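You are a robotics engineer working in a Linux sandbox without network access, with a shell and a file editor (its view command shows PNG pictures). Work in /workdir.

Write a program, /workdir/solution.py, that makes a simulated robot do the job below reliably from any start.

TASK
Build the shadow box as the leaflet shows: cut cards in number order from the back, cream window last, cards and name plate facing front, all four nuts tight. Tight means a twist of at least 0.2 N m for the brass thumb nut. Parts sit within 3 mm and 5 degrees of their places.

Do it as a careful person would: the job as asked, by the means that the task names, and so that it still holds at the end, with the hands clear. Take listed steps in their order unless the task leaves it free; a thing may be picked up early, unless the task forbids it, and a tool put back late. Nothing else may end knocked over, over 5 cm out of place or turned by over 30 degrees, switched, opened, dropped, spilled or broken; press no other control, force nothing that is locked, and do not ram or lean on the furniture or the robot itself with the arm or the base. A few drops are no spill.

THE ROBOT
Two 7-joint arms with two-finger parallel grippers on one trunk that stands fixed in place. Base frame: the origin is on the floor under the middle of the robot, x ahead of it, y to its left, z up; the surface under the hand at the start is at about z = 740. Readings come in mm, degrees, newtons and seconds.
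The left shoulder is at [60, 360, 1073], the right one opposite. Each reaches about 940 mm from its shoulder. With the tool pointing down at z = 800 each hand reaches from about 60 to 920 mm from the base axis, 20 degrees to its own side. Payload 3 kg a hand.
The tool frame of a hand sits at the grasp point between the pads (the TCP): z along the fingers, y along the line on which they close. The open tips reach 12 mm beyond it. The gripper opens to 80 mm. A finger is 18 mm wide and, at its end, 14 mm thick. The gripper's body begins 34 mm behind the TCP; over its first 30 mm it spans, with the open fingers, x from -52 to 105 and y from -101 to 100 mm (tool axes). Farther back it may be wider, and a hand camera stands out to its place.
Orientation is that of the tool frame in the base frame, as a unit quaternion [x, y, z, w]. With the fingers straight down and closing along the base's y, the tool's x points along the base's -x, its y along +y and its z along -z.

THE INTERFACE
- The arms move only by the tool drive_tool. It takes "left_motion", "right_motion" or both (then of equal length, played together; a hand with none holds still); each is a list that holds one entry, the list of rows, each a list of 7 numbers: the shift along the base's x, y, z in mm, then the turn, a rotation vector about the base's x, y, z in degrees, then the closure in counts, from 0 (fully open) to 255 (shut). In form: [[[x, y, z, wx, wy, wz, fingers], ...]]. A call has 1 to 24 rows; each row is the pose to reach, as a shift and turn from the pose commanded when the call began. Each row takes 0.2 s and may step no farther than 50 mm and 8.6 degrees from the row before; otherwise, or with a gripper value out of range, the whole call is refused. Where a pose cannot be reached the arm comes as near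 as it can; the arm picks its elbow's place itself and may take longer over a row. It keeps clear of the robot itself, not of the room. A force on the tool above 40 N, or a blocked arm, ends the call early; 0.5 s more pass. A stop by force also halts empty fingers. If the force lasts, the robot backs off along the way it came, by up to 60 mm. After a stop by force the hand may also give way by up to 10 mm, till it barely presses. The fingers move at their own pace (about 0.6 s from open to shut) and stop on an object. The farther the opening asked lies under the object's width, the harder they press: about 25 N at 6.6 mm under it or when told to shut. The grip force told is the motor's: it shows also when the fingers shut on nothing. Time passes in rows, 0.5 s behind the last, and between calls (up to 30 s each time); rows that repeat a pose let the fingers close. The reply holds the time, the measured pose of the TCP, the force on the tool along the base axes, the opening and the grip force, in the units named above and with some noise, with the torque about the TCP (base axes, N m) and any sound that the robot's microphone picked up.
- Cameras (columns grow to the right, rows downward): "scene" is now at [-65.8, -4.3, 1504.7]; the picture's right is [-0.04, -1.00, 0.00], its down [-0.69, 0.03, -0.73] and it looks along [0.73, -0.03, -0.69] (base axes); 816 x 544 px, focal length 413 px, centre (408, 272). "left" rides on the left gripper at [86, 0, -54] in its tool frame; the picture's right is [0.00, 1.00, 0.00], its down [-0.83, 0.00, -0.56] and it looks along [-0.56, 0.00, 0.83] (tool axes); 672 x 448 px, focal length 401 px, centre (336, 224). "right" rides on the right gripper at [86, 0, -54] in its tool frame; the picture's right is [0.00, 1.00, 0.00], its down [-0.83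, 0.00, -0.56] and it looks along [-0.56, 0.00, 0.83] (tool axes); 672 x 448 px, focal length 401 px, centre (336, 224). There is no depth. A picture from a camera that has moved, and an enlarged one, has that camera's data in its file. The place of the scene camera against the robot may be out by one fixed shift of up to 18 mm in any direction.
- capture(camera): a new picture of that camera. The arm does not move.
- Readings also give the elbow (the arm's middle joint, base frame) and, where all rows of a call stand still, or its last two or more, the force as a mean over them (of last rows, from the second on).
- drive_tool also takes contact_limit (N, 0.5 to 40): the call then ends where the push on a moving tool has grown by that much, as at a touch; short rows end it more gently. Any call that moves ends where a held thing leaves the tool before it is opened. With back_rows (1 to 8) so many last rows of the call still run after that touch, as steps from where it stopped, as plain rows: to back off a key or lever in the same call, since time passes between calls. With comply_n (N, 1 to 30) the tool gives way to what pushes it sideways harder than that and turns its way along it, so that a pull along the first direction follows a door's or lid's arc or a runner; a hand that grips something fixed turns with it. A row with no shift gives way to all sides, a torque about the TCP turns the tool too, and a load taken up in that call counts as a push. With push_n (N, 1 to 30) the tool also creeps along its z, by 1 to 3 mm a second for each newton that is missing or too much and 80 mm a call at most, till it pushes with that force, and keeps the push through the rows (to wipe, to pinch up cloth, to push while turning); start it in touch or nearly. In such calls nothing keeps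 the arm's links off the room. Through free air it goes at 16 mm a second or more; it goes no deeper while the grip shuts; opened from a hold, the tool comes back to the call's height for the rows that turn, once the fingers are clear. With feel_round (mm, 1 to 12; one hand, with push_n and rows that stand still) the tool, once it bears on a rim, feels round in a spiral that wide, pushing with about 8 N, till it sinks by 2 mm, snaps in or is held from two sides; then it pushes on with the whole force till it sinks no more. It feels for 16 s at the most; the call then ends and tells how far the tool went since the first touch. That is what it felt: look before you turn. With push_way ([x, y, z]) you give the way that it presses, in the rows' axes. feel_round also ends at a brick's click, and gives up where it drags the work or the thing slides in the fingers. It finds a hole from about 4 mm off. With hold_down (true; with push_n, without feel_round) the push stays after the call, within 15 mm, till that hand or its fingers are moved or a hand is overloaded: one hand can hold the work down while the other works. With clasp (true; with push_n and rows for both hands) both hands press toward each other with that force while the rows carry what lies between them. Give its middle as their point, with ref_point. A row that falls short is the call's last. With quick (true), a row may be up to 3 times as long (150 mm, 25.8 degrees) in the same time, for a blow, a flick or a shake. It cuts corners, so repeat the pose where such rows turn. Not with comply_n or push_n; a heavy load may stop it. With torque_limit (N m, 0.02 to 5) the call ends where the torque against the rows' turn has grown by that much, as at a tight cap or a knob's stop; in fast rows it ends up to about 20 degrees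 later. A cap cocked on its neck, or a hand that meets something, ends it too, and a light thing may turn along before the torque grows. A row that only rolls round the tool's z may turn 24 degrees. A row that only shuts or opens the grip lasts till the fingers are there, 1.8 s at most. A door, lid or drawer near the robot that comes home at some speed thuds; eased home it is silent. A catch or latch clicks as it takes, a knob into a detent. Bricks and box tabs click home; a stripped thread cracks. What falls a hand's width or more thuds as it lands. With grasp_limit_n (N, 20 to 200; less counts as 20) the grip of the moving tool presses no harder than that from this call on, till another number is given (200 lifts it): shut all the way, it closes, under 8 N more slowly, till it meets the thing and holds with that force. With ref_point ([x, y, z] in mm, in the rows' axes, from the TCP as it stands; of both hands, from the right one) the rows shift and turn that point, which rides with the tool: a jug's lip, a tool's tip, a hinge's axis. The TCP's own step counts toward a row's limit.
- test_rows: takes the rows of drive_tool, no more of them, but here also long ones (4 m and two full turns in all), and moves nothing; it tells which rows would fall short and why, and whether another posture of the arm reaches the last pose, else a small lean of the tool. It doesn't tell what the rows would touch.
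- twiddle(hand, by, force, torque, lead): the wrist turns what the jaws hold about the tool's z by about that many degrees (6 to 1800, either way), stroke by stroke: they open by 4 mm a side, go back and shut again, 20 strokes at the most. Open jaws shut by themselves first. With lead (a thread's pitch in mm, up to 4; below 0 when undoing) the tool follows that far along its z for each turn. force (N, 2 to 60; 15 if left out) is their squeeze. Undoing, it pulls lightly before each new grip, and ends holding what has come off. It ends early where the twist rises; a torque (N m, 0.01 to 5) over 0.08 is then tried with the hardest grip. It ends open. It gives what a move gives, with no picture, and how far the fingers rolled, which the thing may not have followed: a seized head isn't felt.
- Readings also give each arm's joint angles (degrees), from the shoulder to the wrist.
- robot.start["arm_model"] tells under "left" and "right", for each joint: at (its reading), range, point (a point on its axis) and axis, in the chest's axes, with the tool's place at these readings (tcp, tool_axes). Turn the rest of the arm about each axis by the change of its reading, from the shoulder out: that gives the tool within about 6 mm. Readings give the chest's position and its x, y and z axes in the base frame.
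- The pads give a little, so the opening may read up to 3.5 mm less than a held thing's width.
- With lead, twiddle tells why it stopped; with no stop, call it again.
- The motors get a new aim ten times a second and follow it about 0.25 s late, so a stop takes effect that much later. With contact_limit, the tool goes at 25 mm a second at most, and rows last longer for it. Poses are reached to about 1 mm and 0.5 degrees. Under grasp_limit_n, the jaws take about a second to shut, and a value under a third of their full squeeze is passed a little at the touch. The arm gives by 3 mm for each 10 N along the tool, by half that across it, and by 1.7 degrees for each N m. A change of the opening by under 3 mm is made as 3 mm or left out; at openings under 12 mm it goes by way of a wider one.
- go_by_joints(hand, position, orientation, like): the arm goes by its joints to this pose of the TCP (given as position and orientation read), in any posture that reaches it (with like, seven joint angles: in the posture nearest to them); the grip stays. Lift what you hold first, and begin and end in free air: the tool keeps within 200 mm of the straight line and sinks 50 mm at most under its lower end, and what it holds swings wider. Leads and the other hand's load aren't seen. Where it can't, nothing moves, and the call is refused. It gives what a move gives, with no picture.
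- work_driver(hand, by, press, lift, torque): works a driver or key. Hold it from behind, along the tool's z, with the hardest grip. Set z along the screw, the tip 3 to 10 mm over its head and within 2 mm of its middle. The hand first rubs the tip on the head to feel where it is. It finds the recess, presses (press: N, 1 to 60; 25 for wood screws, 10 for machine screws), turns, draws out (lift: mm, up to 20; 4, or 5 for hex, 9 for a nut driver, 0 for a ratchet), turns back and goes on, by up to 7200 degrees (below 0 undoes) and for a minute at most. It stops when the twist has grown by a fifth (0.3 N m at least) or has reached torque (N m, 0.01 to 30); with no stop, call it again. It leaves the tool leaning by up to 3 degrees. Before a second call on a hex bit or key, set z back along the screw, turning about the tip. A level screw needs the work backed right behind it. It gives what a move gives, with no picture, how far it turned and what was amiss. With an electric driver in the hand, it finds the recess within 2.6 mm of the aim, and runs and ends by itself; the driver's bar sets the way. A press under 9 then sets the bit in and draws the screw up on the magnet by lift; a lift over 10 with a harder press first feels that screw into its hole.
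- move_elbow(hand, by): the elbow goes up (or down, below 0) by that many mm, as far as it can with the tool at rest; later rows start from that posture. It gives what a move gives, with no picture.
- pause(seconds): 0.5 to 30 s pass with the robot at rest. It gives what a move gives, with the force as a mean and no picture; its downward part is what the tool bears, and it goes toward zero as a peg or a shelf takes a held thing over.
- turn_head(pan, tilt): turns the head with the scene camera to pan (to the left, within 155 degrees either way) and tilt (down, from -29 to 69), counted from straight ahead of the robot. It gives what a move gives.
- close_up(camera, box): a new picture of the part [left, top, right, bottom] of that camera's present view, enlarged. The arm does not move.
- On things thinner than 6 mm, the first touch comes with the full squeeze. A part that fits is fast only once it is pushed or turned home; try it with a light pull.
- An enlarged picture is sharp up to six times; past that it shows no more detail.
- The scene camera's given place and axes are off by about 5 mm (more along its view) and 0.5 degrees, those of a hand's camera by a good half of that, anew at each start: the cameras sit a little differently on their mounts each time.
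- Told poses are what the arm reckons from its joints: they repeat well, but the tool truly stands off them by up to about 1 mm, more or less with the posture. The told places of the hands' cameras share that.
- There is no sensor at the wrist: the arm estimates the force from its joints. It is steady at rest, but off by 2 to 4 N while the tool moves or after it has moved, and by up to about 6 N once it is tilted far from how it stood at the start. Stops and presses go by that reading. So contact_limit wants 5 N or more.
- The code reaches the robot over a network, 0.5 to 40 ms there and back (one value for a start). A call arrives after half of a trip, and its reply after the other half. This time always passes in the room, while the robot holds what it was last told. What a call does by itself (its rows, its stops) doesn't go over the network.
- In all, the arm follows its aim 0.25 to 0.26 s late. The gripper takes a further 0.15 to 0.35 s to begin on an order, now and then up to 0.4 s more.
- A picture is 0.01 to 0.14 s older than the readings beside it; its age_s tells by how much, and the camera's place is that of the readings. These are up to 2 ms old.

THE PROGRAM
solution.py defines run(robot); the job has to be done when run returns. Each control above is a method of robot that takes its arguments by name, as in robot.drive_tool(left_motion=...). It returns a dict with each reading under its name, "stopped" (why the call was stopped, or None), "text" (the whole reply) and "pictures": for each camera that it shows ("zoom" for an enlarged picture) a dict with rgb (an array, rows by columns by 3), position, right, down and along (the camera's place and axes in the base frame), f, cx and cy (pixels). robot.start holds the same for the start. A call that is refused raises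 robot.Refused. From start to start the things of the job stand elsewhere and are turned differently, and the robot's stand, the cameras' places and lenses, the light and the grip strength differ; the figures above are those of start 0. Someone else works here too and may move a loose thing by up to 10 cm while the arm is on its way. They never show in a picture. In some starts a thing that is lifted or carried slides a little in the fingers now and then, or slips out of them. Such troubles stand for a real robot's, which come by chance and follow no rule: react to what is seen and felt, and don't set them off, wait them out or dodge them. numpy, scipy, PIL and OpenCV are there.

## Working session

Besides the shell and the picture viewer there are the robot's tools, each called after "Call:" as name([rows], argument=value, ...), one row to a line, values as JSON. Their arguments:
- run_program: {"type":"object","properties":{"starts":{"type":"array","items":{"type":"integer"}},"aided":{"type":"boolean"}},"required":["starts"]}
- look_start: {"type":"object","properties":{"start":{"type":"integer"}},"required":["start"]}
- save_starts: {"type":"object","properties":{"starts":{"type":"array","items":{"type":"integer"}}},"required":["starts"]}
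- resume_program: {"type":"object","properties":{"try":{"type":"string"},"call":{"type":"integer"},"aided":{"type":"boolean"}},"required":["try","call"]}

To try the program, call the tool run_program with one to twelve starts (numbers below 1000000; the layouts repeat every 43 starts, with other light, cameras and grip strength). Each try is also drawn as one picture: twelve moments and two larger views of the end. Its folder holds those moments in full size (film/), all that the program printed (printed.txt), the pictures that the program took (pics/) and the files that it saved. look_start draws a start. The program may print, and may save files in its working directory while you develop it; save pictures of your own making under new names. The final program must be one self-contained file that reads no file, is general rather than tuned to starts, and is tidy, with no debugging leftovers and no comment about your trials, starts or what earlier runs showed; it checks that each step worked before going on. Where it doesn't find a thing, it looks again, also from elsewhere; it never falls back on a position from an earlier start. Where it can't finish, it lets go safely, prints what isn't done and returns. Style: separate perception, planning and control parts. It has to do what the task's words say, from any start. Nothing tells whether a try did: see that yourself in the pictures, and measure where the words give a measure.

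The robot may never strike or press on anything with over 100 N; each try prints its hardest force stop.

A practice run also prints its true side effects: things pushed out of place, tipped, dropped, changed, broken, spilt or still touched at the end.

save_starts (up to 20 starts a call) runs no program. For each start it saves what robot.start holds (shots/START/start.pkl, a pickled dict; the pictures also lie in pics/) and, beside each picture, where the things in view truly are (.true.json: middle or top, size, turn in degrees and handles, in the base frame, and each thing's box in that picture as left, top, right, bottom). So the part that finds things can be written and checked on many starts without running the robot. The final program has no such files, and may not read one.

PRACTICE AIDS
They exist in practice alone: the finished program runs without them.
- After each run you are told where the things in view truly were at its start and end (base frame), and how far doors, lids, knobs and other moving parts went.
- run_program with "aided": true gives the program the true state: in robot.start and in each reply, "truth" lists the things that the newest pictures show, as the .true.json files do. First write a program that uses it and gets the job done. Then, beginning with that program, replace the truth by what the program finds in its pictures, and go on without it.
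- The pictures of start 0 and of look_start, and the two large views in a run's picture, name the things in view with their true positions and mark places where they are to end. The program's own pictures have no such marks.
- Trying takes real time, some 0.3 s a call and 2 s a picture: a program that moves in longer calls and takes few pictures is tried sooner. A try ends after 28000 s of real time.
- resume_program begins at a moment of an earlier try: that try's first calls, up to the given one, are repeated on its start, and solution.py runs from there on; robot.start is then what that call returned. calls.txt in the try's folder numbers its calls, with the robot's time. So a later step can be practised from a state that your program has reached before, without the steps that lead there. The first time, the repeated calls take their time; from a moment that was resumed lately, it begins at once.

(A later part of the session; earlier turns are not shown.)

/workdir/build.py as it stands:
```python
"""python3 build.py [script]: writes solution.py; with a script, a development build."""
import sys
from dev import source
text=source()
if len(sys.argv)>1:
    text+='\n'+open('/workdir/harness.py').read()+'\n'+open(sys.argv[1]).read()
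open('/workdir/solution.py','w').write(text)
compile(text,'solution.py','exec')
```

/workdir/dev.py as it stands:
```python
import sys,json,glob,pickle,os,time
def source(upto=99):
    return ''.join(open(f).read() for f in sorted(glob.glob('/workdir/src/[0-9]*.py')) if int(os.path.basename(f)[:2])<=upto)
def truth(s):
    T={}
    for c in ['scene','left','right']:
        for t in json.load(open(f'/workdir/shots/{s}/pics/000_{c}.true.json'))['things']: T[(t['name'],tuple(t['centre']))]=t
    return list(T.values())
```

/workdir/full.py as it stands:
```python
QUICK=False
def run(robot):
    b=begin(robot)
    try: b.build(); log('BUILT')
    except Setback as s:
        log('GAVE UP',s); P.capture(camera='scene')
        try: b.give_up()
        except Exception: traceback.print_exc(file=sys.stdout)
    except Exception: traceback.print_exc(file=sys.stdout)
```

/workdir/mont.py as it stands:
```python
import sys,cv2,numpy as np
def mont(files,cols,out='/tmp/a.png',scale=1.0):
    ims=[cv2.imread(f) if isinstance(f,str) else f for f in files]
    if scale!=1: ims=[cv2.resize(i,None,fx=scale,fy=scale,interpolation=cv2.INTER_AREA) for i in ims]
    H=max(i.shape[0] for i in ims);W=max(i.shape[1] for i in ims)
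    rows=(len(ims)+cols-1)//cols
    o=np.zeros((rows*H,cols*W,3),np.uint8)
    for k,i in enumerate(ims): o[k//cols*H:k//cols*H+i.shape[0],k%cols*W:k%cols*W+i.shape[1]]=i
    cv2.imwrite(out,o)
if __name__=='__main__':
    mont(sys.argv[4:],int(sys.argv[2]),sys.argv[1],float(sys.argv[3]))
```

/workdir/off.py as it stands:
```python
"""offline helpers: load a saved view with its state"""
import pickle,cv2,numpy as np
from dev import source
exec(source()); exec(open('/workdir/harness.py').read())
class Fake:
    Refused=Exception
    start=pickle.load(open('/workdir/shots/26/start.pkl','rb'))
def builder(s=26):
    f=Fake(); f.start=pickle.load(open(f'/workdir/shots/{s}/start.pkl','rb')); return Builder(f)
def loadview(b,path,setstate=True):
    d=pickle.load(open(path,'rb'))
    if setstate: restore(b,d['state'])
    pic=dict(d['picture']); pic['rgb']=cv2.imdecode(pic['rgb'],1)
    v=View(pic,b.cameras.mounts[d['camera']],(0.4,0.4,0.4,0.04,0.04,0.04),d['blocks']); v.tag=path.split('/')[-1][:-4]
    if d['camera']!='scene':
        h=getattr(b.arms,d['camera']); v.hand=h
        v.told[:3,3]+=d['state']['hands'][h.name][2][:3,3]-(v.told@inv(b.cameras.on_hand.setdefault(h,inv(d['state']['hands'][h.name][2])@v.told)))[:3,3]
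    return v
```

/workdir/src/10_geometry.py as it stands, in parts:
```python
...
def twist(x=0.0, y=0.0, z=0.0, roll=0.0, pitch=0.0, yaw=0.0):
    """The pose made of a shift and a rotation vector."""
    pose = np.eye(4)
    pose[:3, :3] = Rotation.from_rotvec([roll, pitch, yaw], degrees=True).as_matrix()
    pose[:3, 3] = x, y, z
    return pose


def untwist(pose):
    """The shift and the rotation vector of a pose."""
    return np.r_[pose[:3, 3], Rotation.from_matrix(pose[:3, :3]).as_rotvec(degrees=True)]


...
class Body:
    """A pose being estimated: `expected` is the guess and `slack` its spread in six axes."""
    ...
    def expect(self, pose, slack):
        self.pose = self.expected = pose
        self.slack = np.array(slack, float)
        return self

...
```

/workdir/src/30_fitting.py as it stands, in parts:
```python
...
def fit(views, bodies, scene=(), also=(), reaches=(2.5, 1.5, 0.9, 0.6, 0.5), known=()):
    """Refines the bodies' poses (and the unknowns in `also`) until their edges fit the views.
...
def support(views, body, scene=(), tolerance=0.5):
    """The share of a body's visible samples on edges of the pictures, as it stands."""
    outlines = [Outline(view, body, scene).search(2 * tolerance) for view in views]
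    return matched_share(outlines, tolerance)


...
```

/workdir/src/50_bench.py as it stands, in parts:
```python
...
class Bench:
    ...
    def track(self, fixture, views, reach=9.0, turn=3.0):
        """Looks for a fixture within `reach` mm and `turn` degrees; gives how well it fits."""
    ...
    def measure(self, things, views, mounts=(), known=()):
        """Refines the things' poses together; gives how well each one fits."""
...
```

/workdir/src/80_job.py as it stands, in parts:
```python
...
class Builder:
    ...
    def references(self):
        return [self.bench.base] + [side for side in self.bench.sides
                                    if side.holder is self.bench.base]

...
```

View /workdir/runs/040_start1/film.png

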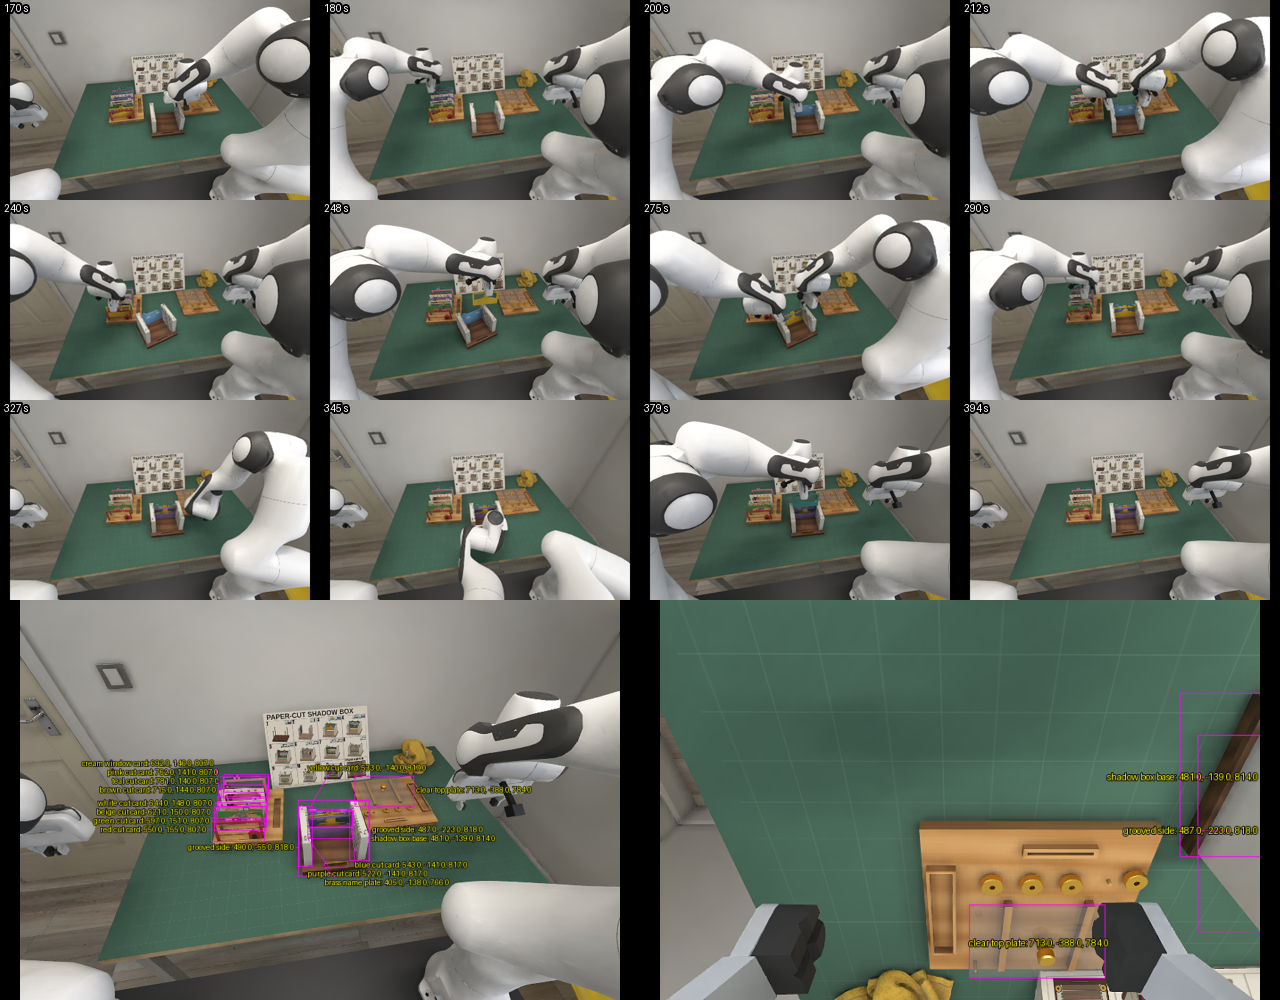

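```bash
cd /workdir; python3 build.py full.py
```

```text
(no output)
```

Call:
run_program(starts=[4,53])

```text
start 4: the program ran to its end; ended at 1703 s after 702 calls; force stops 0; side effects: none; picture: runs/041_start4/film.png
truly, at the start (base frame, mm): shadow box base middle [611.0, -90.0, 814.0], turned 6.0 degrees; grooved side middle [665.0, 72.0, 808.0], turned 90.0 degrees; grooved side middle [665.0, -469.0, 814.0], turned -90.0 degrees; blue cut card middle [737.0, 187.0, 807.0], turned -90.0 degrees; yellow cut card middle [572.0, 187.0, 807.0], turned -90.0 degrees; purple cut card middle [667.0, 187.0, 807.0], turned -90.0 degrees; teal cut card middle [785.0, 187.0, 807.0], turned -90.0 degrees; beige cut card middle [620.0, 187.0, 807.0], turned -90.0 degrees; brown cut card middle [714.0, 187.0, 807.0], turned -90.0 degrees; red cut card middle [549.0, 187.0, 807.0], turned -90.0 degrees; white cut card middle [643.0, 187.0, 807.0], turned -90.0 degrees; pink cut card middle [761.0, 187.0, 807.0], turned -90.0 degrees; green cut card middle [596.0, 187.0, 808.0], turned -90.0 degrees; cream window card middle [690.0, 187.0, 808.0], turned -90.0 degrees; clear top plate middle [713.0, -338.0, 784.0], turned -90.0 degrees; brass name plate middle [560.0, -338.0, 769.0], turned -90.0 degrees
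truly, at the end (base frame, mm): shadow box base middle [479.0, -92.0, 814.0], turned -93.0 degrees; grooved side middle [491.0, -9.0, 818.0], turned 87.0 degrees; grooved side middle [482.0, -177.0, 818.0], turned -93.0 degrees; blue cut card middle [542.0, -95.0, 817.0], turned -93.0 degrees; yellow cut card middle [531.0, -95.0, 817.0], turned -93.0 degrees; purple cut card middle [520.0, -95.0, 817.0], turned -93.0 degrees; teal cut card middle [509.0, -94.0, 817.0], turned -93.0 degrees; beige cut card middle [497.0, -94.0, 817.0], turned -93.0 degrees; brown cut card middle [487.0, -92.0, 817.0], turned -93.0 degrees; red cut card middle [476.0, -92.0, 817.0], turned -93.0 degrees; white cut card middle [464.0, -92.0, 817.0], turned -93.0 degrees; pink cut card middle [453.0, -92.0, 817.0], turned -93.0 degrees; green cut card middle [442.0, -91.0, 817.0], turned -93.0 degrees; cream window card middle [431.0, -91.0, 817.0], turned -93.0 degrees; clear top plate middle [487.0, -93.0, 888.0], turned -93.0 degrees; brass name plate middle [403.0, -88.0, 766.0], turned -93.0 degrees
t at the wrist rose to the torque asked for [379.9, 499.7, 1000.1] [420.9, -176.5, 892.7]
[639 t=1590] twiddle ['fingers rolled: 184.0', 'strokes: 4', 'stopped: the twist at the wrist rose to the torque asked for']
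[639 t=1590] twiddle (np.float64(461.97737709665034), 38) (184.0, 'the twist at the wrist rose to the torque asked for') force [-1.7 -0.4  0.1] at [ 420.9 -176.5  892.7] roll -35.1
[644 t=1598] cinch at [ 421.1 -176.3  894. ] roll 87.0
[648 t=1606] cinch at [ 420.3 -176.6  893.8] roll 92.3
[652 t=1614] cinch at [ 421.  -176.3  893.7] roll 93.0
[656 t=1622] cinch at [ 420.8 -176.1  893.5] roll 92.2
[660 t=1630] cinch at [ 420.5 -176.4  893.4] roll 91.8
[664 t=1638] cinch at [ 420.2 -176.5  894. ] roll 91.7
[668 t=1646] cinch at [ 420.6 -176.3  893.7] roll 92.5
[672 t=1654] cinch at [ 420.7 -176.3  893.4] roll 92.4
[676 t=1662] cinch at [ 420.6 -176.2  893.1] roll 91.7
[680 t=1669] cinch at [ 420.5 -176.6  893.7] roll 92.5
[684 t=1678] cinch at [ 420.6 -176.   893.5] roll 92.0
[688 t=1685] cinch at [ 420.9 -176.   893.3] roll 92.0
[692 t=1693] cinch at [ 420.7 -176.7  893.2] roll 91.7
[698 t=1698] track base () ['0697_scene', '0698_right'] 0.8 [485.32 -93.02  -2.91] moved [ 0.33 -1.61 -0.67] 0.7s
[698 t=1698] measure ['0697_scene', '0698_right'] sway [ 0.28  0.28 -0.07] [0.29 0.02 0.11]
       nut 4 0.97 [ 0.58  0.44 -0.18  0.09  0.04 -0.02]
       base 0.97 [ 0.5   0.    0.    0.    0.   -0.03]
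       left side 0.9 [ 0.4   0.35 -0.02  0.39  0.    0.35]
       right side 0.89 [-0.38  0.02  0.03  0.02 -0.03 -0.03]
[698 t=1698] MARK install18
[698 t=1698] ===== return_rack
[699 t=1698] track rack (9, 3) ['0699_scene'] 0.95 [667.39 186.77  -0.01] moved [ 0.28 -0.16  0.01] 0.0s
[699 t=1698] MARK return_rack
[699 t=1698] ===== inspect
[701 t=1702] track base (9, 3) ['0701_scene'] 0.84 [485.78 -92.92  -2.91] moved [-0.05  0.12  0.04] 0.4s
[702 t=1702] measure ['0702_scene'] sway [ 0.22  0.39 -0.14]
       base 0.95 [-0.02  0.15  0.    0.    0.   -0.12]
       left side 0.85 [ 0.17  0.2  -0.23 -0.28 -0.   -0.46]
       right side 0.94 [ 0.24 -0.23  0.13 -0.04 -0.01 -0.12]
       name plate 1.0 [-0.05 -0.29  0.06 -0.06  0.    0.27]
       top plate 0.91 [ 0.71  0.07 -0.11  0.05 -0.07 -0.01]
       nut 1 0.93 [ 0.23 -0.01  0.14  0.01  0.01 -0.  ]
       nut 2 0.96 [-0.12  0.24 -0.07 -0.01  0.   -0.  ]
       nut 3 0.89 [ 0.33  0.14  0.06 -0.01  0.04 -0.  ]
       nut 4 0.89 [ 0.21 -0.06  0.05 -0.02  0.01  0.  ]
[702 t=1702] MARK inspect
[702 t=1702] BUILT

start 53: the program ran to its end; ended at 1540 s after 595 calls; force stops 0; side effects: none; picture: runs/041_start53/film.png
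truly, at the start (base frame, mm): shadow box base middle [713.0, -42.0, 814.0], turned 84.0 degrees; grooved side middle [765.0, 122.0, 808.0], turned 90.0 degrees; grooved side middle [765.0, -419.0, 814.0], turned -90.0 degrees; blue cut card middle [837.0, 237.0, 807.0], turned -90.0 degrees; yellow cut card middle [672.0, 237.0, 807.0], turned -90.0 degrees; purple cut card middle [767.0, 237.0, 807.0], turned -90.0 degrees; teal cut card middle [885.0, 237.0, 807.0], turned -90.0 degrees; beige cut card middle [720.0, 237.0, 807.0], turned -90.0 degrees; brown cut card middle [814.0, 237.0, 807.0], turned -90.0 degrees; red cut card middle [649.0, 237.0, 807.0], turned -90.0 degrees; white cut card middle [743.0, 237.0, 807.0], turned -90.0 degrees; pink cut card middle [861.0, 237.0, 807.0], turned -90.0 degrees; green cut card middle [696.0, 237.0, 808.0], turned -90.0 degrees; cream window card middle [790.0, 237.0, 808.0], turned -90.0 degrees; clear top plate middle [813.0, -288.0, 784.0], turned -90.0 degrees; brass name plate middle [660.0, -288.0, 769.0], turned -90.0 degrees
truly, at the end (base frame, mm): shadow box base middle [487.0, -42.0, 814.0], turned -90.0 degrees; grooved side middle [495.0, 42.0, 818.0], turned 89.0 degrees; grooved side middle [494.0, -127.0, 818.0], turned -90.0 degrees; blue cut card middle [550.0, -42.0, 817.0], turned -90.0 degrees; yellow cut card middle [539.0, -42.0, 817.0], turned -90.0 degrees; purple cut card middle [528.0, -42.0, 817.0], turned -90.0 degrees; teal cut card middle [517.0, -43.0, 817.0], turned -90.0 degrees; beige cut card middle [506.0, -42.0, 817.0], turned -90.0 degrees; brown cut card middle [495.0, -43.0, 817.0], turned -90.0 degrees; red cut card middle [484.0, -42.0, 817.0], turned -90.0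 degrees; white cut card middle [473.0, -43.0, 817.0], turned -90.0 degrees; pink cut card middle [462.0, -42.0, 817.0], turned -90.0 degrees; green cut card middle [451.0, -42.0, 817.0], turned -90.0 degrees; cream window card middle [440.0, -42.0, 817.0], turned -90.0 degrees; clear top plate middle [494.0, -43.0, 888.0], turned -90.0 degrees; brass name plate middle [411.0, -41.0, 766.0], turned -90.0 degrees
-129.   892.7] roll -92.9
[568 t=1496] cinch at [ 432.7 -128.8  893.4] roll 91.8
[572 t=1504] cinch at [ 433.  -128.9  893.4] roll 92.1
[576 t=1512] cinch at [ 433.1 -128.8  893.6] roll 91.9
[582 t=1517] track base () ['0581_scene', '0582_right'] 0.84 [494.64 -42.97  -0.39] moved [-0.55 -1.22 -0.27] 0.7s
[582 t=1517] measure ['0581_scene', '0582_right'] sway [ 0.31 -0.01 -0.13] [ 0.05  0.31 -0.06]
       nut 4 0.91 [ 0.22  0.08  0.09 -0.08 -0.    0.  ]
       base 0.97 [-0.02  0.03  0.    0.    0.    0.04]
       left side 0.93 [ 0.12 -0.09 -0.09  0.03 -0.   -0.09]
       right side 0.94 [-0.17 -0.02 -0.05  0.03 -0.01  0.05]
[582 t=1517] MARK install18
[582 t=1517] ===== return_rack
[583 t=1517] track rack (9, 3) ['0583_scene'] 0.96 [714.91 231.68  -2.5 ] moved [ 0.01 -0.56 -0.01] 0.0s
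[585 t=1524] POSTURE drive_tool left [-13.3, 9.1, 23.3, 142.8, -50.5, 8.1, 55.6] [188.9, 357.1, 1373.0] [565.1, 216.8, 907.1]
[586 t=1524] track rack () ['0586_left'] 0.99 [713.74 232.12  -2.52] moved [-1.2   0.38 -0.02] 0.0s
[587 t=1527] POSTURE drive_tool left [-2.9, 28.8, 10.4, 128.8, -103.7, 6.2, 105.3] [283.9, 357.1, 1311.0] [564.5, 216.6, 791.8]
[588 t=1528] POSTURE drive_tool left [-6.0, 33.1, 13.8, 126.3, -110.9, 8.7, 111.0] [300.2, 365.1, 1294.1] [564.2, 216.6, 767.4]
[588 t=1528] feel limit 10 left 0.4 force [-0.4 -0.2  0.1] at [564.2 216.6 767.4]
[589 t=1533] POSTURE drive_tool left [-4.6, 37.7, 12.1, 119.2, -91.5, 8.6, 92.6] [318.1, 362.8, 1274.0] [621.9, 213.9, 766.7]
[590 t=1534] POSTURE drive_tool left [-4.3, 37.3, 11.9, 119.5, -92.7, 8.7, 94.4] [316.0, 362.0, 1275.1] [619.6, 213.9, 767.6]
[593 t=1540] track rack (9, 3) ['0593_scene'] 0.95 [768.61 229.82  -0.59] moved [ 3.75 -4.98 -0.14] 0.1s
[593 t=1540] MARK return_rack
[593 t=1540] ===== inspect
[594 t=1540] track base (9, 3) ['0594_scene'] 0.86 [494.3  -42.65  -0.36] moved [-0.31  0.29 -0.02] 0.4s
[595 t=1540] measure ['0595_scene'] sway [ 0.2   0.11 -0.63]
       base 0.94 [ 0.04  0.01  0.    0.    0.   -0.03]
       left side 0.92 [-0.09  0.19  0.06  0.03 -0.01 -0.  ]
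       right side 0.94 [ 0.18 -0.03  0.23  0.03 -0.   -0.03]
       name plate 1.0 [0.01 0.31 0.08 0.01 0.01 0.03]
       top plate 0.83 [ 0.67 -0.1  -0.57 -0.19 -0.08 -0.21]
       nut 1 0.91 [ 0.2   0.    0.11 -0.01 -0.04 -0.  ]
       nut 2 0.93 [ 0.13 -0.1   0.08 -0.   -0.    0.  ]
       nut 3 0.91 [ 0.23 -0.11  0.05 -0.03 -0.01 -0.  ]
       nut 4 0.86 [ 0.05  0.04 -0.02  0.    0.01  0.  ]
[595 t=1540] MARK inspect
[595 t=1540] BUILT
```

```bash
cd /workdir; for s in 4 53; do echo "## $s"; grep -E "SETBACK|calibrate|go_by|twiddle \(|grip \[\((2[0-9]|1[89])" runs/041_start$s/printed.txt | cut -c1-210; grep -c cinch runs/041_start$s/printed.txt; done; cat knurl_dev.py | head -50
```

```text
## 4
[29 t=53] calibrate 0.8710232158211522 14.0s
[61 t=125] grip [(24.1, 19.9)]
[84 t=156] grip [(24.1, 20.5)]
[365 t=549] grip [(22.0, 19.7)]
[386 t=577] grip [(24.8, 19.8)]
[397 t=589] grip [(24.8, 20.5)]
[398 t=651] twiddle (np.float64(2477.651485163151), 38) (1050.0, None) force [-1.   0.  -2.4] at [549.1  -2.5 896.9] roll 96.9
[400 t=713] twiddle (np.float64(1427.651485163151), 38) (940.0, None) force [-1.1 -0.2  0.9] at [549.6  -3.2 895. ] roll 118.7
[402 t=739] twiddle (np.float64(487.65148516315094), 38) (150.0, 'the twist at the wrist rose to the torque asked for') force [-1.6  0.9  0.6] at [549.8  -3.  893.8] roll 78.7
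[465 t=850] grip [(25.2, 20.1)]
[476 t=862] grip [(25.2, 20.4)]
[477 t=926] twiddle (np.float64(2390.1504356803252), 38) (1110.0, None) force [-1.4 -0.5 -0.3] at [ 548.3 -178.   896.5] roll 118.4
[479 t=991] twiddle (np.float64(1280.1504356803252), 38) (900.0, None) force [-2.9 -3.  -1.8] at [ 546.  -181.3  894.1] roll 118.7
[481 t=1016] twiddle (400, 38) (136.0, 'the twist at the wrist rose to the torque asked for') force [-1.1 -0.1  1.1] at [ 546.1 -180.8  892.5] roll 56.2
[544 t=1126] grip [(25.2, 20.0)]
[555 t=1139] grip [(25.2, 20.2)]
[556 t=1202] twiddle (np.float64(2525.370365141771), 38) (1050.0, None) force [0.2 0.5 0.5] at [428.9  -2.8 898.2] roll 108.2
[558 t=1266] twiddle (np.float64(1475.370365141771), 38) (890.0, None) force [-0.6  0.5 -0.2] at [428.   -2.8 893. ] roll 99.8
[560 t=1302] twiddle (np.float64(585.3703651417709), 38) (223.0, 'the twist at the wrist rose to the torque asked for') force [-1.  -1.2 -1. ] at [427.8  -2.9 893.6] roll -68.2
[623 t=1412] grip [(25.2, 20.2)]
[634 t=1425] grip [(25.2, 19.7)]
[635 t=1493] twiddle (np.float64(2461.9773770966503), 38) (1100.0, None) force [-2.4 -1.3 -0.4] at [ 420.9 -176.6  896.1] roll 118.4
[637 t=1556] twiddle (np.float64(1361.9773770966503), 38) (900.0, None) force [-3.3 -0.6  0.4] at [ 420.7 -176.9  892.8] roll 118.3
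[639 t=1590] twiddle (np.float64(461.97737709665034), 38) (184.0, 'the twist at the wrist rose to the torque asked for') force [-1.7 -0.4  0.1] at [ 420.9 -176.5  892.7] roll -35.1
49
## 53
[29 t=53] calibrate 0.894263698630137 14.0s
[62 t=135] grip [(23.9, 28.5)]
[85 t=166] grip [(23.9, 28.7)]
[141 t=254] SETBACK the yellow card 2 does not go in
[186 t=325] SETBACK the teal card 4 is out of reach
[401 t=636] grip [(21.7, 28.7)]
[422 t=662] grip [(24.9, 29.4)]
[433 t=674] grip [(24.9, 28.8)]
[434 t=737] twiddle (np.float64(2412.2039032155), 38) (1050.0, None) force [ 1.4 -0.1  0.5] at [558.9  45.3 895.5] roll 99.9
[436 t=802] twiddle (np.float64(1362.2039032154998), 38) (930.0, None) force [-1.   0.2  0.8] at [558.8  45.4 894.1] roll 119.1
[438 t=835] twiddle (np.float64(432.20390321549985), 38) (184.0, 'the twist at the wrist rose to the torque asked for') force [-0.5  0.8  1. ] at [558.6  45.3 892.6] roll -35.6
[465 t=873] grip [(25.1, 29.1)]
[476 t=885] grip [(25.1, 29.9)]
[477 t=953] twiddle (np.float64(2458.7314474087134), 38) (1070.0, None) force [-0.8 -0.9  1.5] at [ 558.2 -128.9  897.6] roll 104.6
[479 t=1021] twiddle (np.float64(1388.7314474087134), 38) (900.0, None) force [-1.6 -1.   0.9] at [ 557.9 -128.8  893.4] roll 104.9
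[481 t=1055] twiddle (np.float64(488.7314474087134), 38) (184.0, 'the twist at the wrist rose to the torque asked for') force [-0.1  0.6  0.7] at [ 557.8 -129.   892.9] roll -43.3
[504 t=1085] grip [(25.1, 29.3)]
[515 t=1099] grip [(25.1, 29.0)]
[516 t=1166] twiddle (np.float64(2453.137714925356), 38) (1040.0, None) force [-0.5  0.4 -1.2] at [434.2  45.3 897.4] roll 101.4
[518 t=1232] twiddle (np.float64(1413.1377149253558), 38) (900.0, None) force [ 0.7 -0.7 -0.5] at [434.1  45.2 893.3] roll 102.0
[520 t=1269] twiddle (np.float64(513.1377149253558), 38) (223.0, 'the twist at the wrist rose to the torque asked for') force [-1.4  0.   1.8] at [434.1  45.1 893.7] roll -62.5
[547 t=1308] grip [(25.1, 28.9)]
[558 t=1321] grip [(25.1, 29.1)]
[559 t=1385] twiddle (np.float64(2459.9050202786293), 38) (1050.0, None) force [-0.4 -0.8  0.4] at [ 433.5 -128.9  895.7] roll 93.8
[561 t=1452] twiddle (np.float64(1409.9050202786293), 38) (900.0, None) force [-0.1 -0.6 -0.2] at [ 433.4 -129.5  893.8] roll 94.3
[563 t=1489] twiddle (np.float64(509.9050202786293), 38) (209.0, 'the twist at the wrist rose to the torque asked for') force [ 1.  -0.5  1.4] at [ 433.2 -129.   892.7] roll -92.9
11
def knurl(b,h,nut):
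    r=P.r.close_up(camera=h.name,box=[256,310,424,422]); pic=r['pictures']['zoom']
    v=View(pic,b.cameras.mounts[h.name],(0.4,0.4,0.4,0.04,0.04,0.04),[])
    body=Body(nut.shape,twist(*nut.pose[:3,3])); snap([v],body,(3,3,2,0,0,0),0.5)
    s,=fit([v],[body.expect(body.pose,(1,1,1,0.01,0.01,0.01))],reaches=(1.0,0.6,0.3,0.2))
    eye=apply(inv(body.pose),v.pose[:3,3]); a0=math.degrees(math.atan2(eye[1],eye[0]))
    ang=a0+np.arange(-40,40,0.2); pts=np.array([np.c_[12.85*np.cos(np.radians(ang)),12.85*np.sin(np.radians(ang)),np.full(len(ang),z)] for z in np.arange(5,10.1,0.25)])
    prof=v.sample(v.project(apply(body.pose,pts))).mean(0)
    g=norm(gaussian_filter1d(prof,2,axis=0,order=1),axis=1); g=np.sqrt(g)
    z=((g-g.mean())*np.hanning(len(g))*np.exp(1j*np.radians(ang*72))).sum()
    return math.degrees(np.angle(z))/72, abs(z)/g.sum(), s, pic
class Knurl:
    def __init__(s,b,h,nut): s.a=(b,h,nut); s.total=0; s.last=knurl(*s.a)[0]
    def __call__(s,mid):
        p,q,sh,pic=knurl(*s.a); d=(s.last-p-mid+2.5)%5-2.5+mid; s.total+=d; s.last=p
        return f'nut {d:5.2f} total {s.total:6.2f} q {q:.2f} {sh:.2f}'
```

View /workdir/runs/041_start4/film.png

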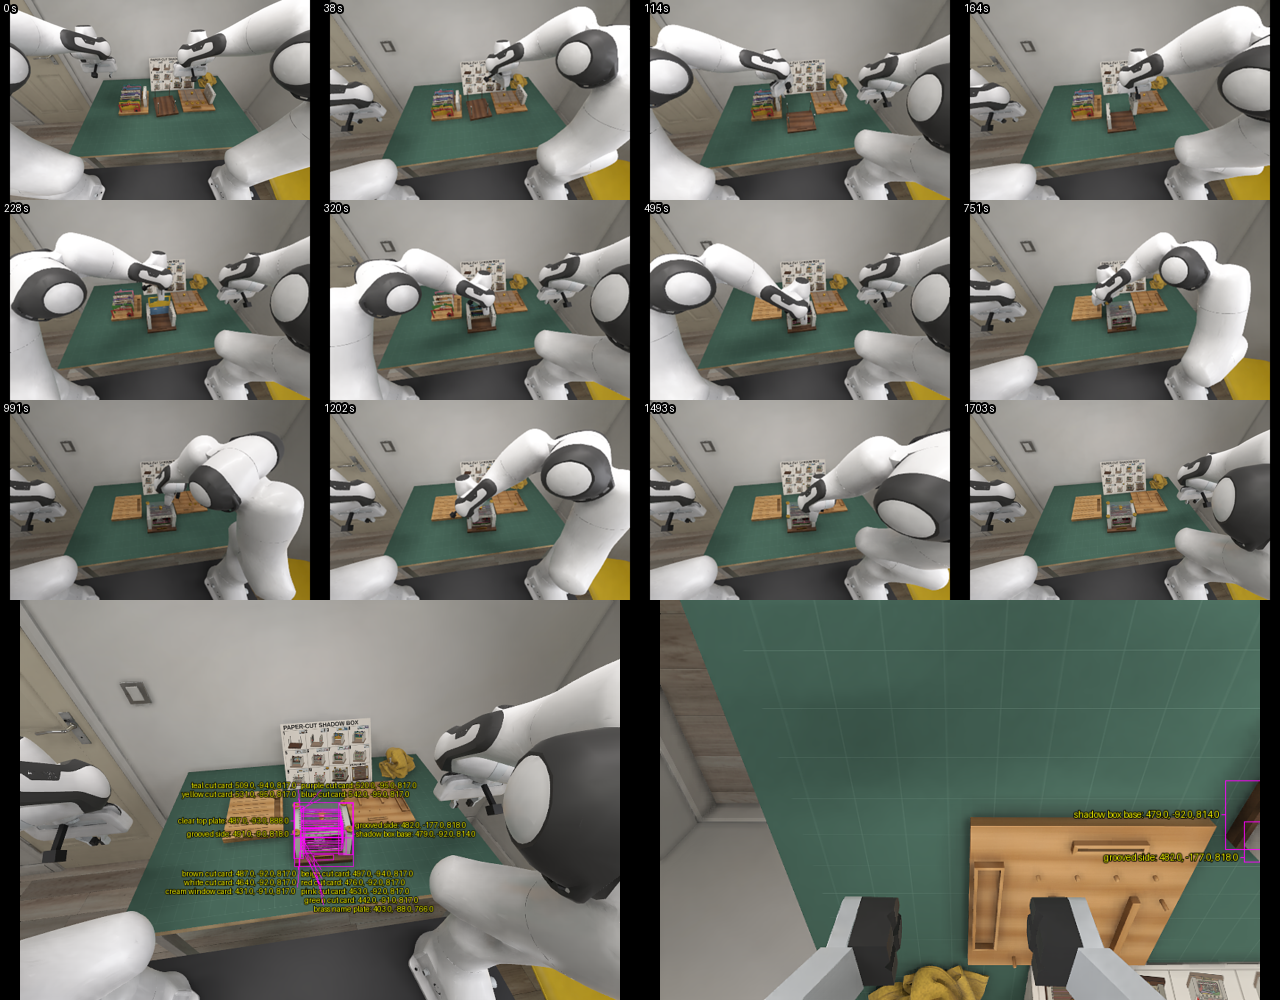

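```bash
cd /workdir; awk '/===== install2 /,/===== install6/' runs/041_start53/printed.txt | grep -v "POSTURE" | cut -c1-200 | grep -vE "left side|right side" | head -100; grep -c go_by runs/041_start*/calls.txt
```

```text
[102 t=195] ===== install2 blue card 1
[106 t=203] track rack () ['0105_scene', '0106_left'] 0.79 [766.53 236.25  -0.07] moved [-0.18 -0.72  0.03] 0.3s
[106 t=203] measure ['0105_scene', '0106_left'] sway [ 0.35  0.03 -0.01] [-0.16  0.07 -0.56]
       blue card 1 0.96 [ 0.59 -0.07 -0.11 -0.03  0.12 -0.19]
       rack 0.76 [-0.16 -0.06  0.    0.    0.    0.04]
       brown card 6 0.92 [ 0.18 -0.05  0.38 -0.02  0.24 -0.11]
       pink card 9 0.9 [-0.72 -0.2  -0.01  0.03  0.94  0.13]
[108 t=207] feel limit 8 left 0.2 force [0.3 0.5 1.5] at [840.7 288.8 864.5]
[111 t=210] grip [(1.1, 29.0)]
[116 t=217] track base () ['0115_scene', '0116_left'] 0.96 [497.33 -40.5   -0.05] moved [ 0.69  0.62 -0.01] 0.4s
[116 t=217] measure ['0115_scene', '0116_left'] sway [-0.05  0.24  0.54] [-0.13 -0.31  0.76]
       blue card 1 0.99 [-0.05  9.34 -4.46  4.16 -0.17  0.07]
       base 0.95 [-0.47 -0.12  0.    0.    0.    0.04]
[118 t=222] feel limit 7 left -0.2 force [-1.1 -0.1  0.1] at [552.   10.5 972.4]
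[119 t=226] feel limit 10.0 left 0.2 force [-1.7  0.   0.2] at [552.5  10.4 875.8]
[124 t=229] track base () ['0123_scene', '0124_left'] 0.91 [497.44 -40.76  -0.02] moved [ 0.58 -0.15 -0.01] 0.4s
[124 t=229] measure ['0123_scene', '0124_left'] sway [-0.04  0.56  0.6 ] [ 0.21 -0.14  0.41]
       blue card 1 0.98 [-0.8  -0.11 -0.01 -0.04 -0.16  0.02]
       base 0.9 [-0.5   0.11  0.    0.    0.    0.02]
[124 t=229] MARK install2
[124 t=229] ===== install3 yellow card 2
[127 t=233] track rack () ['0126_scene', '0127_left'] 0.93 [767.02 237.17  -0.06] moved [ 0.65  0.98 -0.03] 0.3s
[127 t=233] measure ['0126_scene', '0127_left'] sway [-0.15  0.26  0.32] [0.25 0.16 0.66]
       yellow card 2 0.96 [ 0.07  0.02 -0.14  0.02  0.04 -0.06]
       rack 0.94 [ 0.17  0.07  0.    0.    0.   -0.  ]
       red card 7 0.96 [-0.1   0.12 -0.1   0.    0.18 -0.01]
       green card 10 0.96 [-0.31  0.14  0.09  0.01  0.2   0.05]
[129 t=237] feel limit 8 left -0.1 force [-0.8 -0.3  0.4] at [676.6 237.2 864.2]
[132 t=240] grip [(1.3, 29.2)]
[137 t=246] track base () ['0136_scene', '0137_left'] 0.9 [496.64 -40.72  -0.01] moved [-0.3  -0.07 -0.01] 0.5s
[137 t=246] measure ['0136_scene', '0137_left'] sway [-0.09  0.03  0.23] [-0.12 -0.26  0.39]
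       yellow card 2 0.75 [-0.67  0.31 -0.33 -0.21  0.26 -0.29]
       base 0.95 [0.24 0.06 0.   0.   0.   0.02]
[139 t=252] STOPPED drive_tool stopped in row 7 (left hand): the force on the tool changed by as much as was asked; the commanded pose now li [541.2, -36.8, 984.9] [379.3, -499.9, 999.8]
[140 t=253] STOPPED drive_tool stopped in row 4 (left hand): the force on the tool changed by as much as was asked; the commanded pose now li [541.3, -37.6, 983.5] [379.3, -499.7, 999.8]
[141 t=254] STOPPED drive_tool stopped in row 3 (left hand): the force on the tool changed by as much as was asked; the commanded pose now li [541.4, -37.6, 983.6] [379.3, -499.8, 999.8]
[141 t=254] feel limit 7 left 11.8 force [-0.2 -0.4  0.8] at [541.4 -37.6 983.6]
Trying again: the yellow card 2 does not go in.
[141 t=254] SETBACK the yellow card 2 does not go in
[147 t=257] track base () ['0146_scene', '0147_left'] 0.97 [497.45 -40.53  -0.08] moved [ 0.57  0.13 -0.09] 0.4s
[147 t=257] measure ['0146_scene', '0147_left'] sway [-0.08  0.84  0.94] [-0.   -0.22  0.62]
       yellow card 2 0.98 [ 0.78  2.82 -0.14  1.68 -0.53  0.25]
       base 0.94 [-0.68  0.24  0.    0.    0.    0.08]
[149 t=261] feel limit 7 left -0.8 force [-1.   0.5 -1.1] at [541.2 -41.  971.2]
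[150 t=266] feel limit 10.0 left -0.0 force [-0.3 -0.1  0. ] at [540.9 -40.3 875. ]
[155 t=269] track base () ['0154_scene', '0155_left'] 0.92 [496.56 -40.46   0.04] moved [-0.21 -0.16  0.05] 0.6s
[155 t=269] measure ['0154_scene', '0155_left'] sway [-0.06  0.66  0.57] [-0.35 -0.41  0.45]
       yellow card 2 0.98 [-0.19  0.02 -0.07 -0.03 -0.19 -0.07]
       base 0.95 [-0.   -0.12  0.    0.    0.   -0.03]
[155 t=269] MARK install3
[155 t=269] ===== install4 purple card 3
[158 t=273] track rack () ['0157_scene', '0158_left'] 0.91 [766.99 237.05  -0.08] moved [-0.2  -0.18 -0.02] 0.3s
[158 t=273] measure ['0157_scene', '0158_left'] sway [-0.14  0.19  0.59] [ 0.45 -0.19  0.26]
       purple card 3 0.97 [-0.35 -0.08  0.03 -0.04  0.51 -0.09]
       rack 0.91 [ 0.43 -0.18  0.    0.    0.   -0.03]
       white card 8 0.94 [-0.24 -0.41 -0.29 -0.01  0.52 -0.11]
       cream window 0.99 [ 0.4  -0.41 -0.02 -0.   -0.03 -0.04]
[160 t=277] feel limit 8 left -0.3 force [-0.2  1.5  1.5] at [769.  185.2 864.2]
[163 t=279] grip [(1.3, 28.5)]
[168 t=286] track base () ['0167_scene', '0168_left'] 0.83 [496.69 -40.73   0.01] moved [ 0.14 -0.15 -0.  ] 0.4s
[168 t=286] measure ['0167_scene', '0168_left'] sway [0.01 0.69 0.9 ] [-0.18 -0.31  0.3 ]
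       purple card 3 0.98 [-0.52 -4.12 -3.1  -2.57 -0.07  0.21]
       base 0.92 [-0.03  0.22  0.    0.    0.   -0.02]
[170 t=290] feel limit 7 left -0.3 force [-0.8 -0.5  0.5] at [530.5 -93.4 972. ]
[171 t=295] feel limit 10.0 left 0.1 force [-0.6 -0.5 -0.3] at [530.1 -94.4 875.4]
[176 t=298] track base () ['0175_scene', '0176_left'] 0.86 [496.29 -40.58   0.02] moved [-0.37 -0.08  0.03] 0.4s
[176 t=298] measure ['0175_scene', '0176_left'] sway [0.02 0.62 0.31] [-0.27 -0.26  0.3 ]
       purple card 3 0.98 [ 0.41  0.03 -0.03  0.09 -0.22 -0.19]
       base 0.93 [ 0.09 -0.05  0.    0.    0.    0.01]
[176 t=298] MARK install4
[176 t=298] ===== install5 teal card 4
[179 t=308] track rack () ['0179_right'] 0.95 [766.51 236.36  -0.1 ] moved [-0.92 -0.52  0.01] 0.1s
[181 t=312] feel limit 10 left 0.4 force [-1.  -1.1  0.1] at [747.5 118.7 769.1]
[186 t=325] track rack (9, 3) ['0186_scene'] 0.96 [719.12 233.74  -2.94] moved [ 6.4  -1.04 -3.41] 0.2s
Trying again: the teal card 4 is out of reach.
[186 t=325] SETBACK the teal card 4 is out of reach
[191 t=332] track rack () ['0191_right'] 0.89 [718.45 233.12  -3.  ] moved [-0.63 -0.65 -0.06] 0.2s
[193 t=336] feel limit 10 left -0.5 force [ 0.3 -1.6  0. ] at [694.4 116.9 768.2]
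[198 t=347] track rack (9, 3) ['0198_scene'] 0.97 [714.78 232.03  -2.52] moved [ 6.02 -0.9  -3.06] 0.2s
[201 t=351] track rack () ['0200_scene', '0201_left'] 0.94 [714.04 232.58  -2.53] moved [-0.77  0.51 -0.01] 0.2s
[201 t=351] measure ['0200_scene', '0201_left'] sway [-0.03  0.01  0.12] [-0.18  0.    0.1 ]
       teal card 4 0.94 [ 0.1  -0.37 -0.05  0.02 -1.61 -0.1 ]
       rack 0.93 [-0.06 -0.05  0.    0.    0.    0.04]
       pink card 9 0.96 [ 0.71  0.12 -0.06 -0.05 -2.31 -0.25]
[203 t=355] feel limit 8 left 0.0 force [-0.8  0.9  0.1] at [833.8 253.6 864.4]
[206 t=357] grip [(1.1, 28.8)]
[211 t=364] track base () ['0210_scene', '0211_left'] 0.94 [497.07 -40.65  -0.06] moved [ 0.69 -0.01 -0.09] 0.5s
[211 t=364] measure ['0210_scene', '0211_left'] sway [0.02 0.59 0.68] [-0.02 -0.36  0.36]
       teal card 4 0.95 [-0.09 -0.38 -0.37  0.08  0.04  0.27]
       base 0.95 [-0.44  0.08  0.    0.    0.    0.05]
[213 t=369] feel limit 7 left 0.7 force [-1.2  0.3  0. ] at [518.8 -15.2 972.5]
[214 t=373] feel limit 10.0 left 0.3 force [0.1 0.8 0. ] at [518.3 -15.5 875.1]
[219 t=376] track base () ['0218_scene', '0219_left'] 0.84 [496.64 -40.7    0.01] moved [ 0.01 -0.14  0.02] 0.7s
[219 t=376] measure ['0218_scene', '0219_left'] sway [0.02 0.29 0.05] [-0.05 -0.34  0.59]
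       teal card 4 0.76 [-0.46 -0.06 -0.18 -0.02 -0.05 -0.09]
       base 0.93 [ 0.03  0.12  0.    0.    0.   -0.02]
[219 t=376] MARK install5
[219 t=376] ===== install6 beige card 5
runs/041_start4/calls.txt:1
runs/041_start53/calls.txt:1
```

```bash
cd /workdir; python3 - <<'E'
from mont import mont
r='runs/041_start53/o/'
mont([r+t+'_m.jpg' for t in ('0136_scene','0137_left','0146_scene','0147_left')],2)
E
```

```text
(no output)
```

View /tmp/a.png

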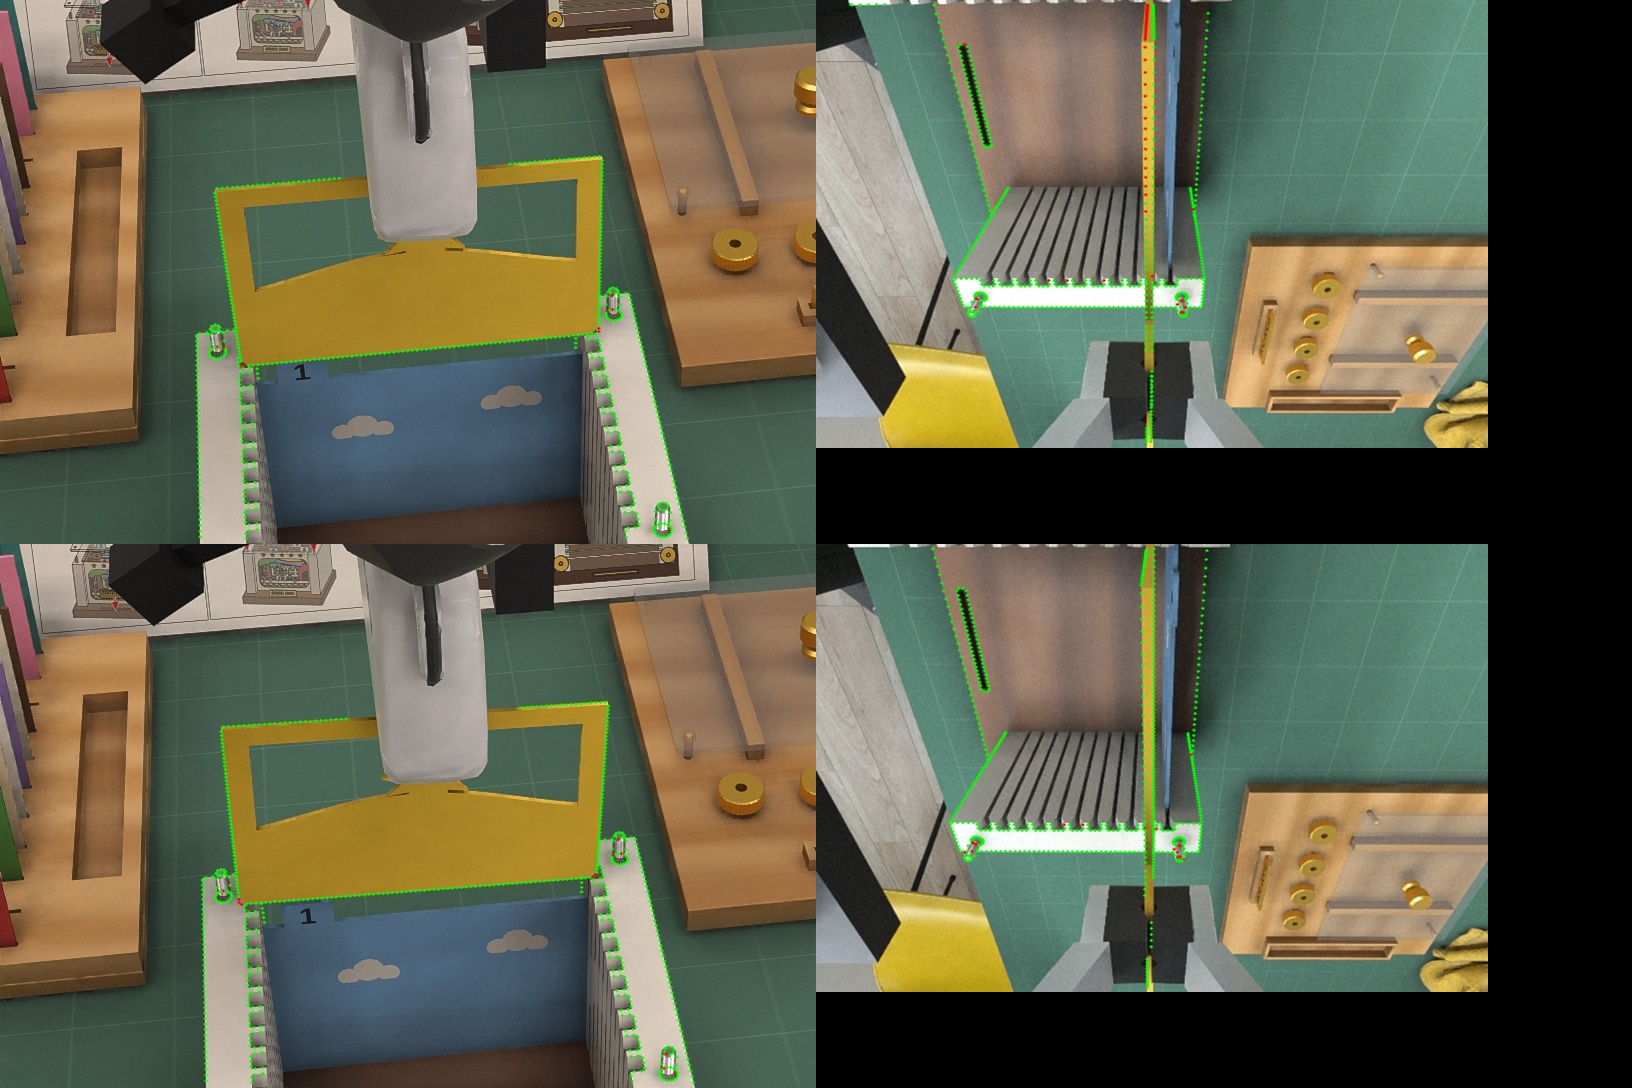

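```bash
cd /workdir; cat > t_y.py <<'E'
from off import *
import glob
run='041_start53'; b=builder(10); B=b.bench
vs=[loadview(b,glob.glob(f'runs/{run}/v/{t:04d}_*.pkl')[0]) for t in (136,137)]
c=B.cards[1]; B.track(B.base,vs); print(B.measure([c]+b.references(),vs), untwist(inv(c.seat)@c.relative),[untwist(v.sway.pose) for v in vs])
scene=[t for t in B.things if t is not c]
for d in itertools.product((-.7,0,.7),(0,),(0,),(0,),(-.5,0,.5),(-.5,0,.5)):
    o=Body(c.shape,c.expected).expect(c.expected,c.play); o.pose=c.expected@twist(0,0,98)@twist(*d)@twist(0,0,-98)
    s,=fit(vs,[o],scene,(),(1.5,.9,.6,.5)); print(d,round(s,2),untwist(inv(c.expected)@o.pose),[round(support([v],o,scene),2) for v in vs])
E
python3 t_y.py
```

```text
[np.float64(0.7451456310679612), np.float64(0.9523809523809523), np.float64(0.9852941176470589), np.float64(0.9688249400479616)] [-0.67  0.31 -0.33 -0.21  0.26 -0.29] [array([-0.09,  0.03,  0.23, -0.  , -0.01, -0.01]), array([-0.12, -0.26,  0.39,  0.01,  0.  ,  0.02])]
(-0.7, 0, 0, 0, -0.5, -0.5) 0.92 [ 0.49  0.44 -1.64 -0.02 -0.58 -0.  ] [np.float64(0.95), np.float64(0.86)]
(-0.7, 0, 0, 0, -0.5, 0) 0.92 [ 0.49  0.44 -1.64 -0.02 -0.58 -0.  ] [np.float64(0.95), np.float64(0.86)]
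(-0.7, 0, 0, 0, -0.5, 0.5) 0.93 [ 0.49  0.44 -1.64 -0.02 -0.58  0.  ] [np.float64(0.95), np.float64(0.86)]
(-0.7, 0, 0, 0, 0, -0.5) 0.84 [-0.84  0.47 -0.16  0.    0.25  0.04] [np.float64(0.97), np.float64(0.49)]
(-0.7, 0, 0, 0, 0, 0) 0.75 [-0.88  0.47 -0.13 -0.    0.27  0.03] [np.float64(0.98), np.float64(0.49)]
(-0.7, 0, 0, 0, 0, 0.5) 0.74 [-0.8   0.48 -0.19  0.02  0.24  0.05] [np.float64(0.97), np.float64(0.49)]
(-0.7, 0, 0, 0, 0.5, -0.5) 0.76 [-0.9   0.46 -0.12 -0.01  0.28  0.02] [np.float64(0.98), np.float64(0.49)]
(-0.7, 0, 0, 0, 0.5, 0) 0.75 [-0.9   0.46 -0.12 -0.01  0.27  0.02] [np.float64(0.98), np.float64(0.49)]
(-0.7, 0, 0, 0, 0.5, 0.5) 0.68 [-1.54  0.65  0.5   0.2   0.25  0.31] [np.float64(0.99), np.float64(0.32)]
(0, 0, 0, 0, -0.5, -0.5) 0.87 [-0.64  0.32 -0.37 -0.18  0.28 -0.25] [np.float64(0.98), np.float64(0.71)]
(0, 0, 0, 0, -0.5, 0) 0.92 [ 0.48  0.44 -1.63 -0.01 -0.57  0.01] [np.float64(0.95), np.float64(0.86)]
(0, 0, 0, 0, -0.5, 0.5) 0.92 [ 0.49  0.44 -1.64 -0.02 -0.57  0.01] [np.float64(0.95), np.float64(0.87)]
(0, 0, 0, 0, 0, -0.5) 0.87 [-0.64  0.32 -0.37 -0.18  0.28 -0.25] [np.float64(0.98), np.float64(0.71)]
(0, 0, 0, 0, 0, 0) 0.87 [-0.66  0.31 -0.34 -0.2   0.27 -0.28] [np.float64(0.98), np.float64(0.73)]
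(0, 0, 0, 0, 0, 0.5) 0.92 [ 0.49  0.44 -1.64 -0.01 -0.57  0.01] [np.float64(0.95), np.float64(0.87)]
(0, 0, 0, 0, 0.5, -0.5) 0.87 [-0.64  0.32 -0.37 -0.18  0.28 -0.25] [np.float64(0.98), np.float64(0.72)]
(0, 0, 0, 0, 0.5, 0) 0.88 [-0.68  0.3  -0.31 -0.22  0.25 -0.3 ] [np.float64(0.98), np.float64(0.72)]
(0, 0, 0, 0, 0.5, 0.5) 0.8 [-0.63  0.51 -0.3   0.07  0.17  0.13] [np.float64(0.98), np.float64(0.59)]
(0.7, 0, 0, 0, -0.5, -0.5) 0.52 [-0.2   0.56 -0.05 -0.06  0.35 -1.06] [np.float64(0.69), np.float64(0.3)]
(0.7, 0, 0, 0, -0.5, 0) 0.85 [-0.44  0.41 -0.58 -0.06  0.31 -0.07] [np.float64(0.98), np.float64(0.66)]
(0.7, 0, 0, 0, -0.5, 0.5) 0.85 [-0.44  0.41 -0.57 -0.06  0.31 -0.07] [np.float64(0.98), np.float64(0.66)]
(0.7, 0, 0, 0, 0, -0.5) 0.65 [ 0.25  0.27 -1.33 -0.24  0.48 -0.29] [np.float64(0.98), np.float64(0.27)]
(0.7, 0, 0, 0, 0, 0) 0.83 [ 0.14  0.62 -1.15  0.3   0.37  0.44] [np.float64(0.99), np.float64(0.61)]
(0.7, 0, 0, 0, 0, 0.5) 0.83 [ 0.14  0.62 -1.16  0.3   0.38  0.45] [np.float64(0.99), np.float64(0.61)]
(0.7, 0, 0, 0, 0.5, -0.5) 0.67 [ 0.09  0.3  -1.21 -0.2   0.53 -0.25] [np.float64(0.98), np.float64(0.32)]
(0.7, 0, 0, 0, 0.5, 0) 0.83 [ 0.14  0.62 -1.15  0.3   0.37  0.44] [np.float64(0.99), np.float64(0.61)]
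(0.7, 0, 0, 0, 0.5, 0.5) 0.85 [-0.48  0.39 -0.54 -0.09  0.32 -0.1 ] [np.float64(0.98), np.float64(0.68)]
```

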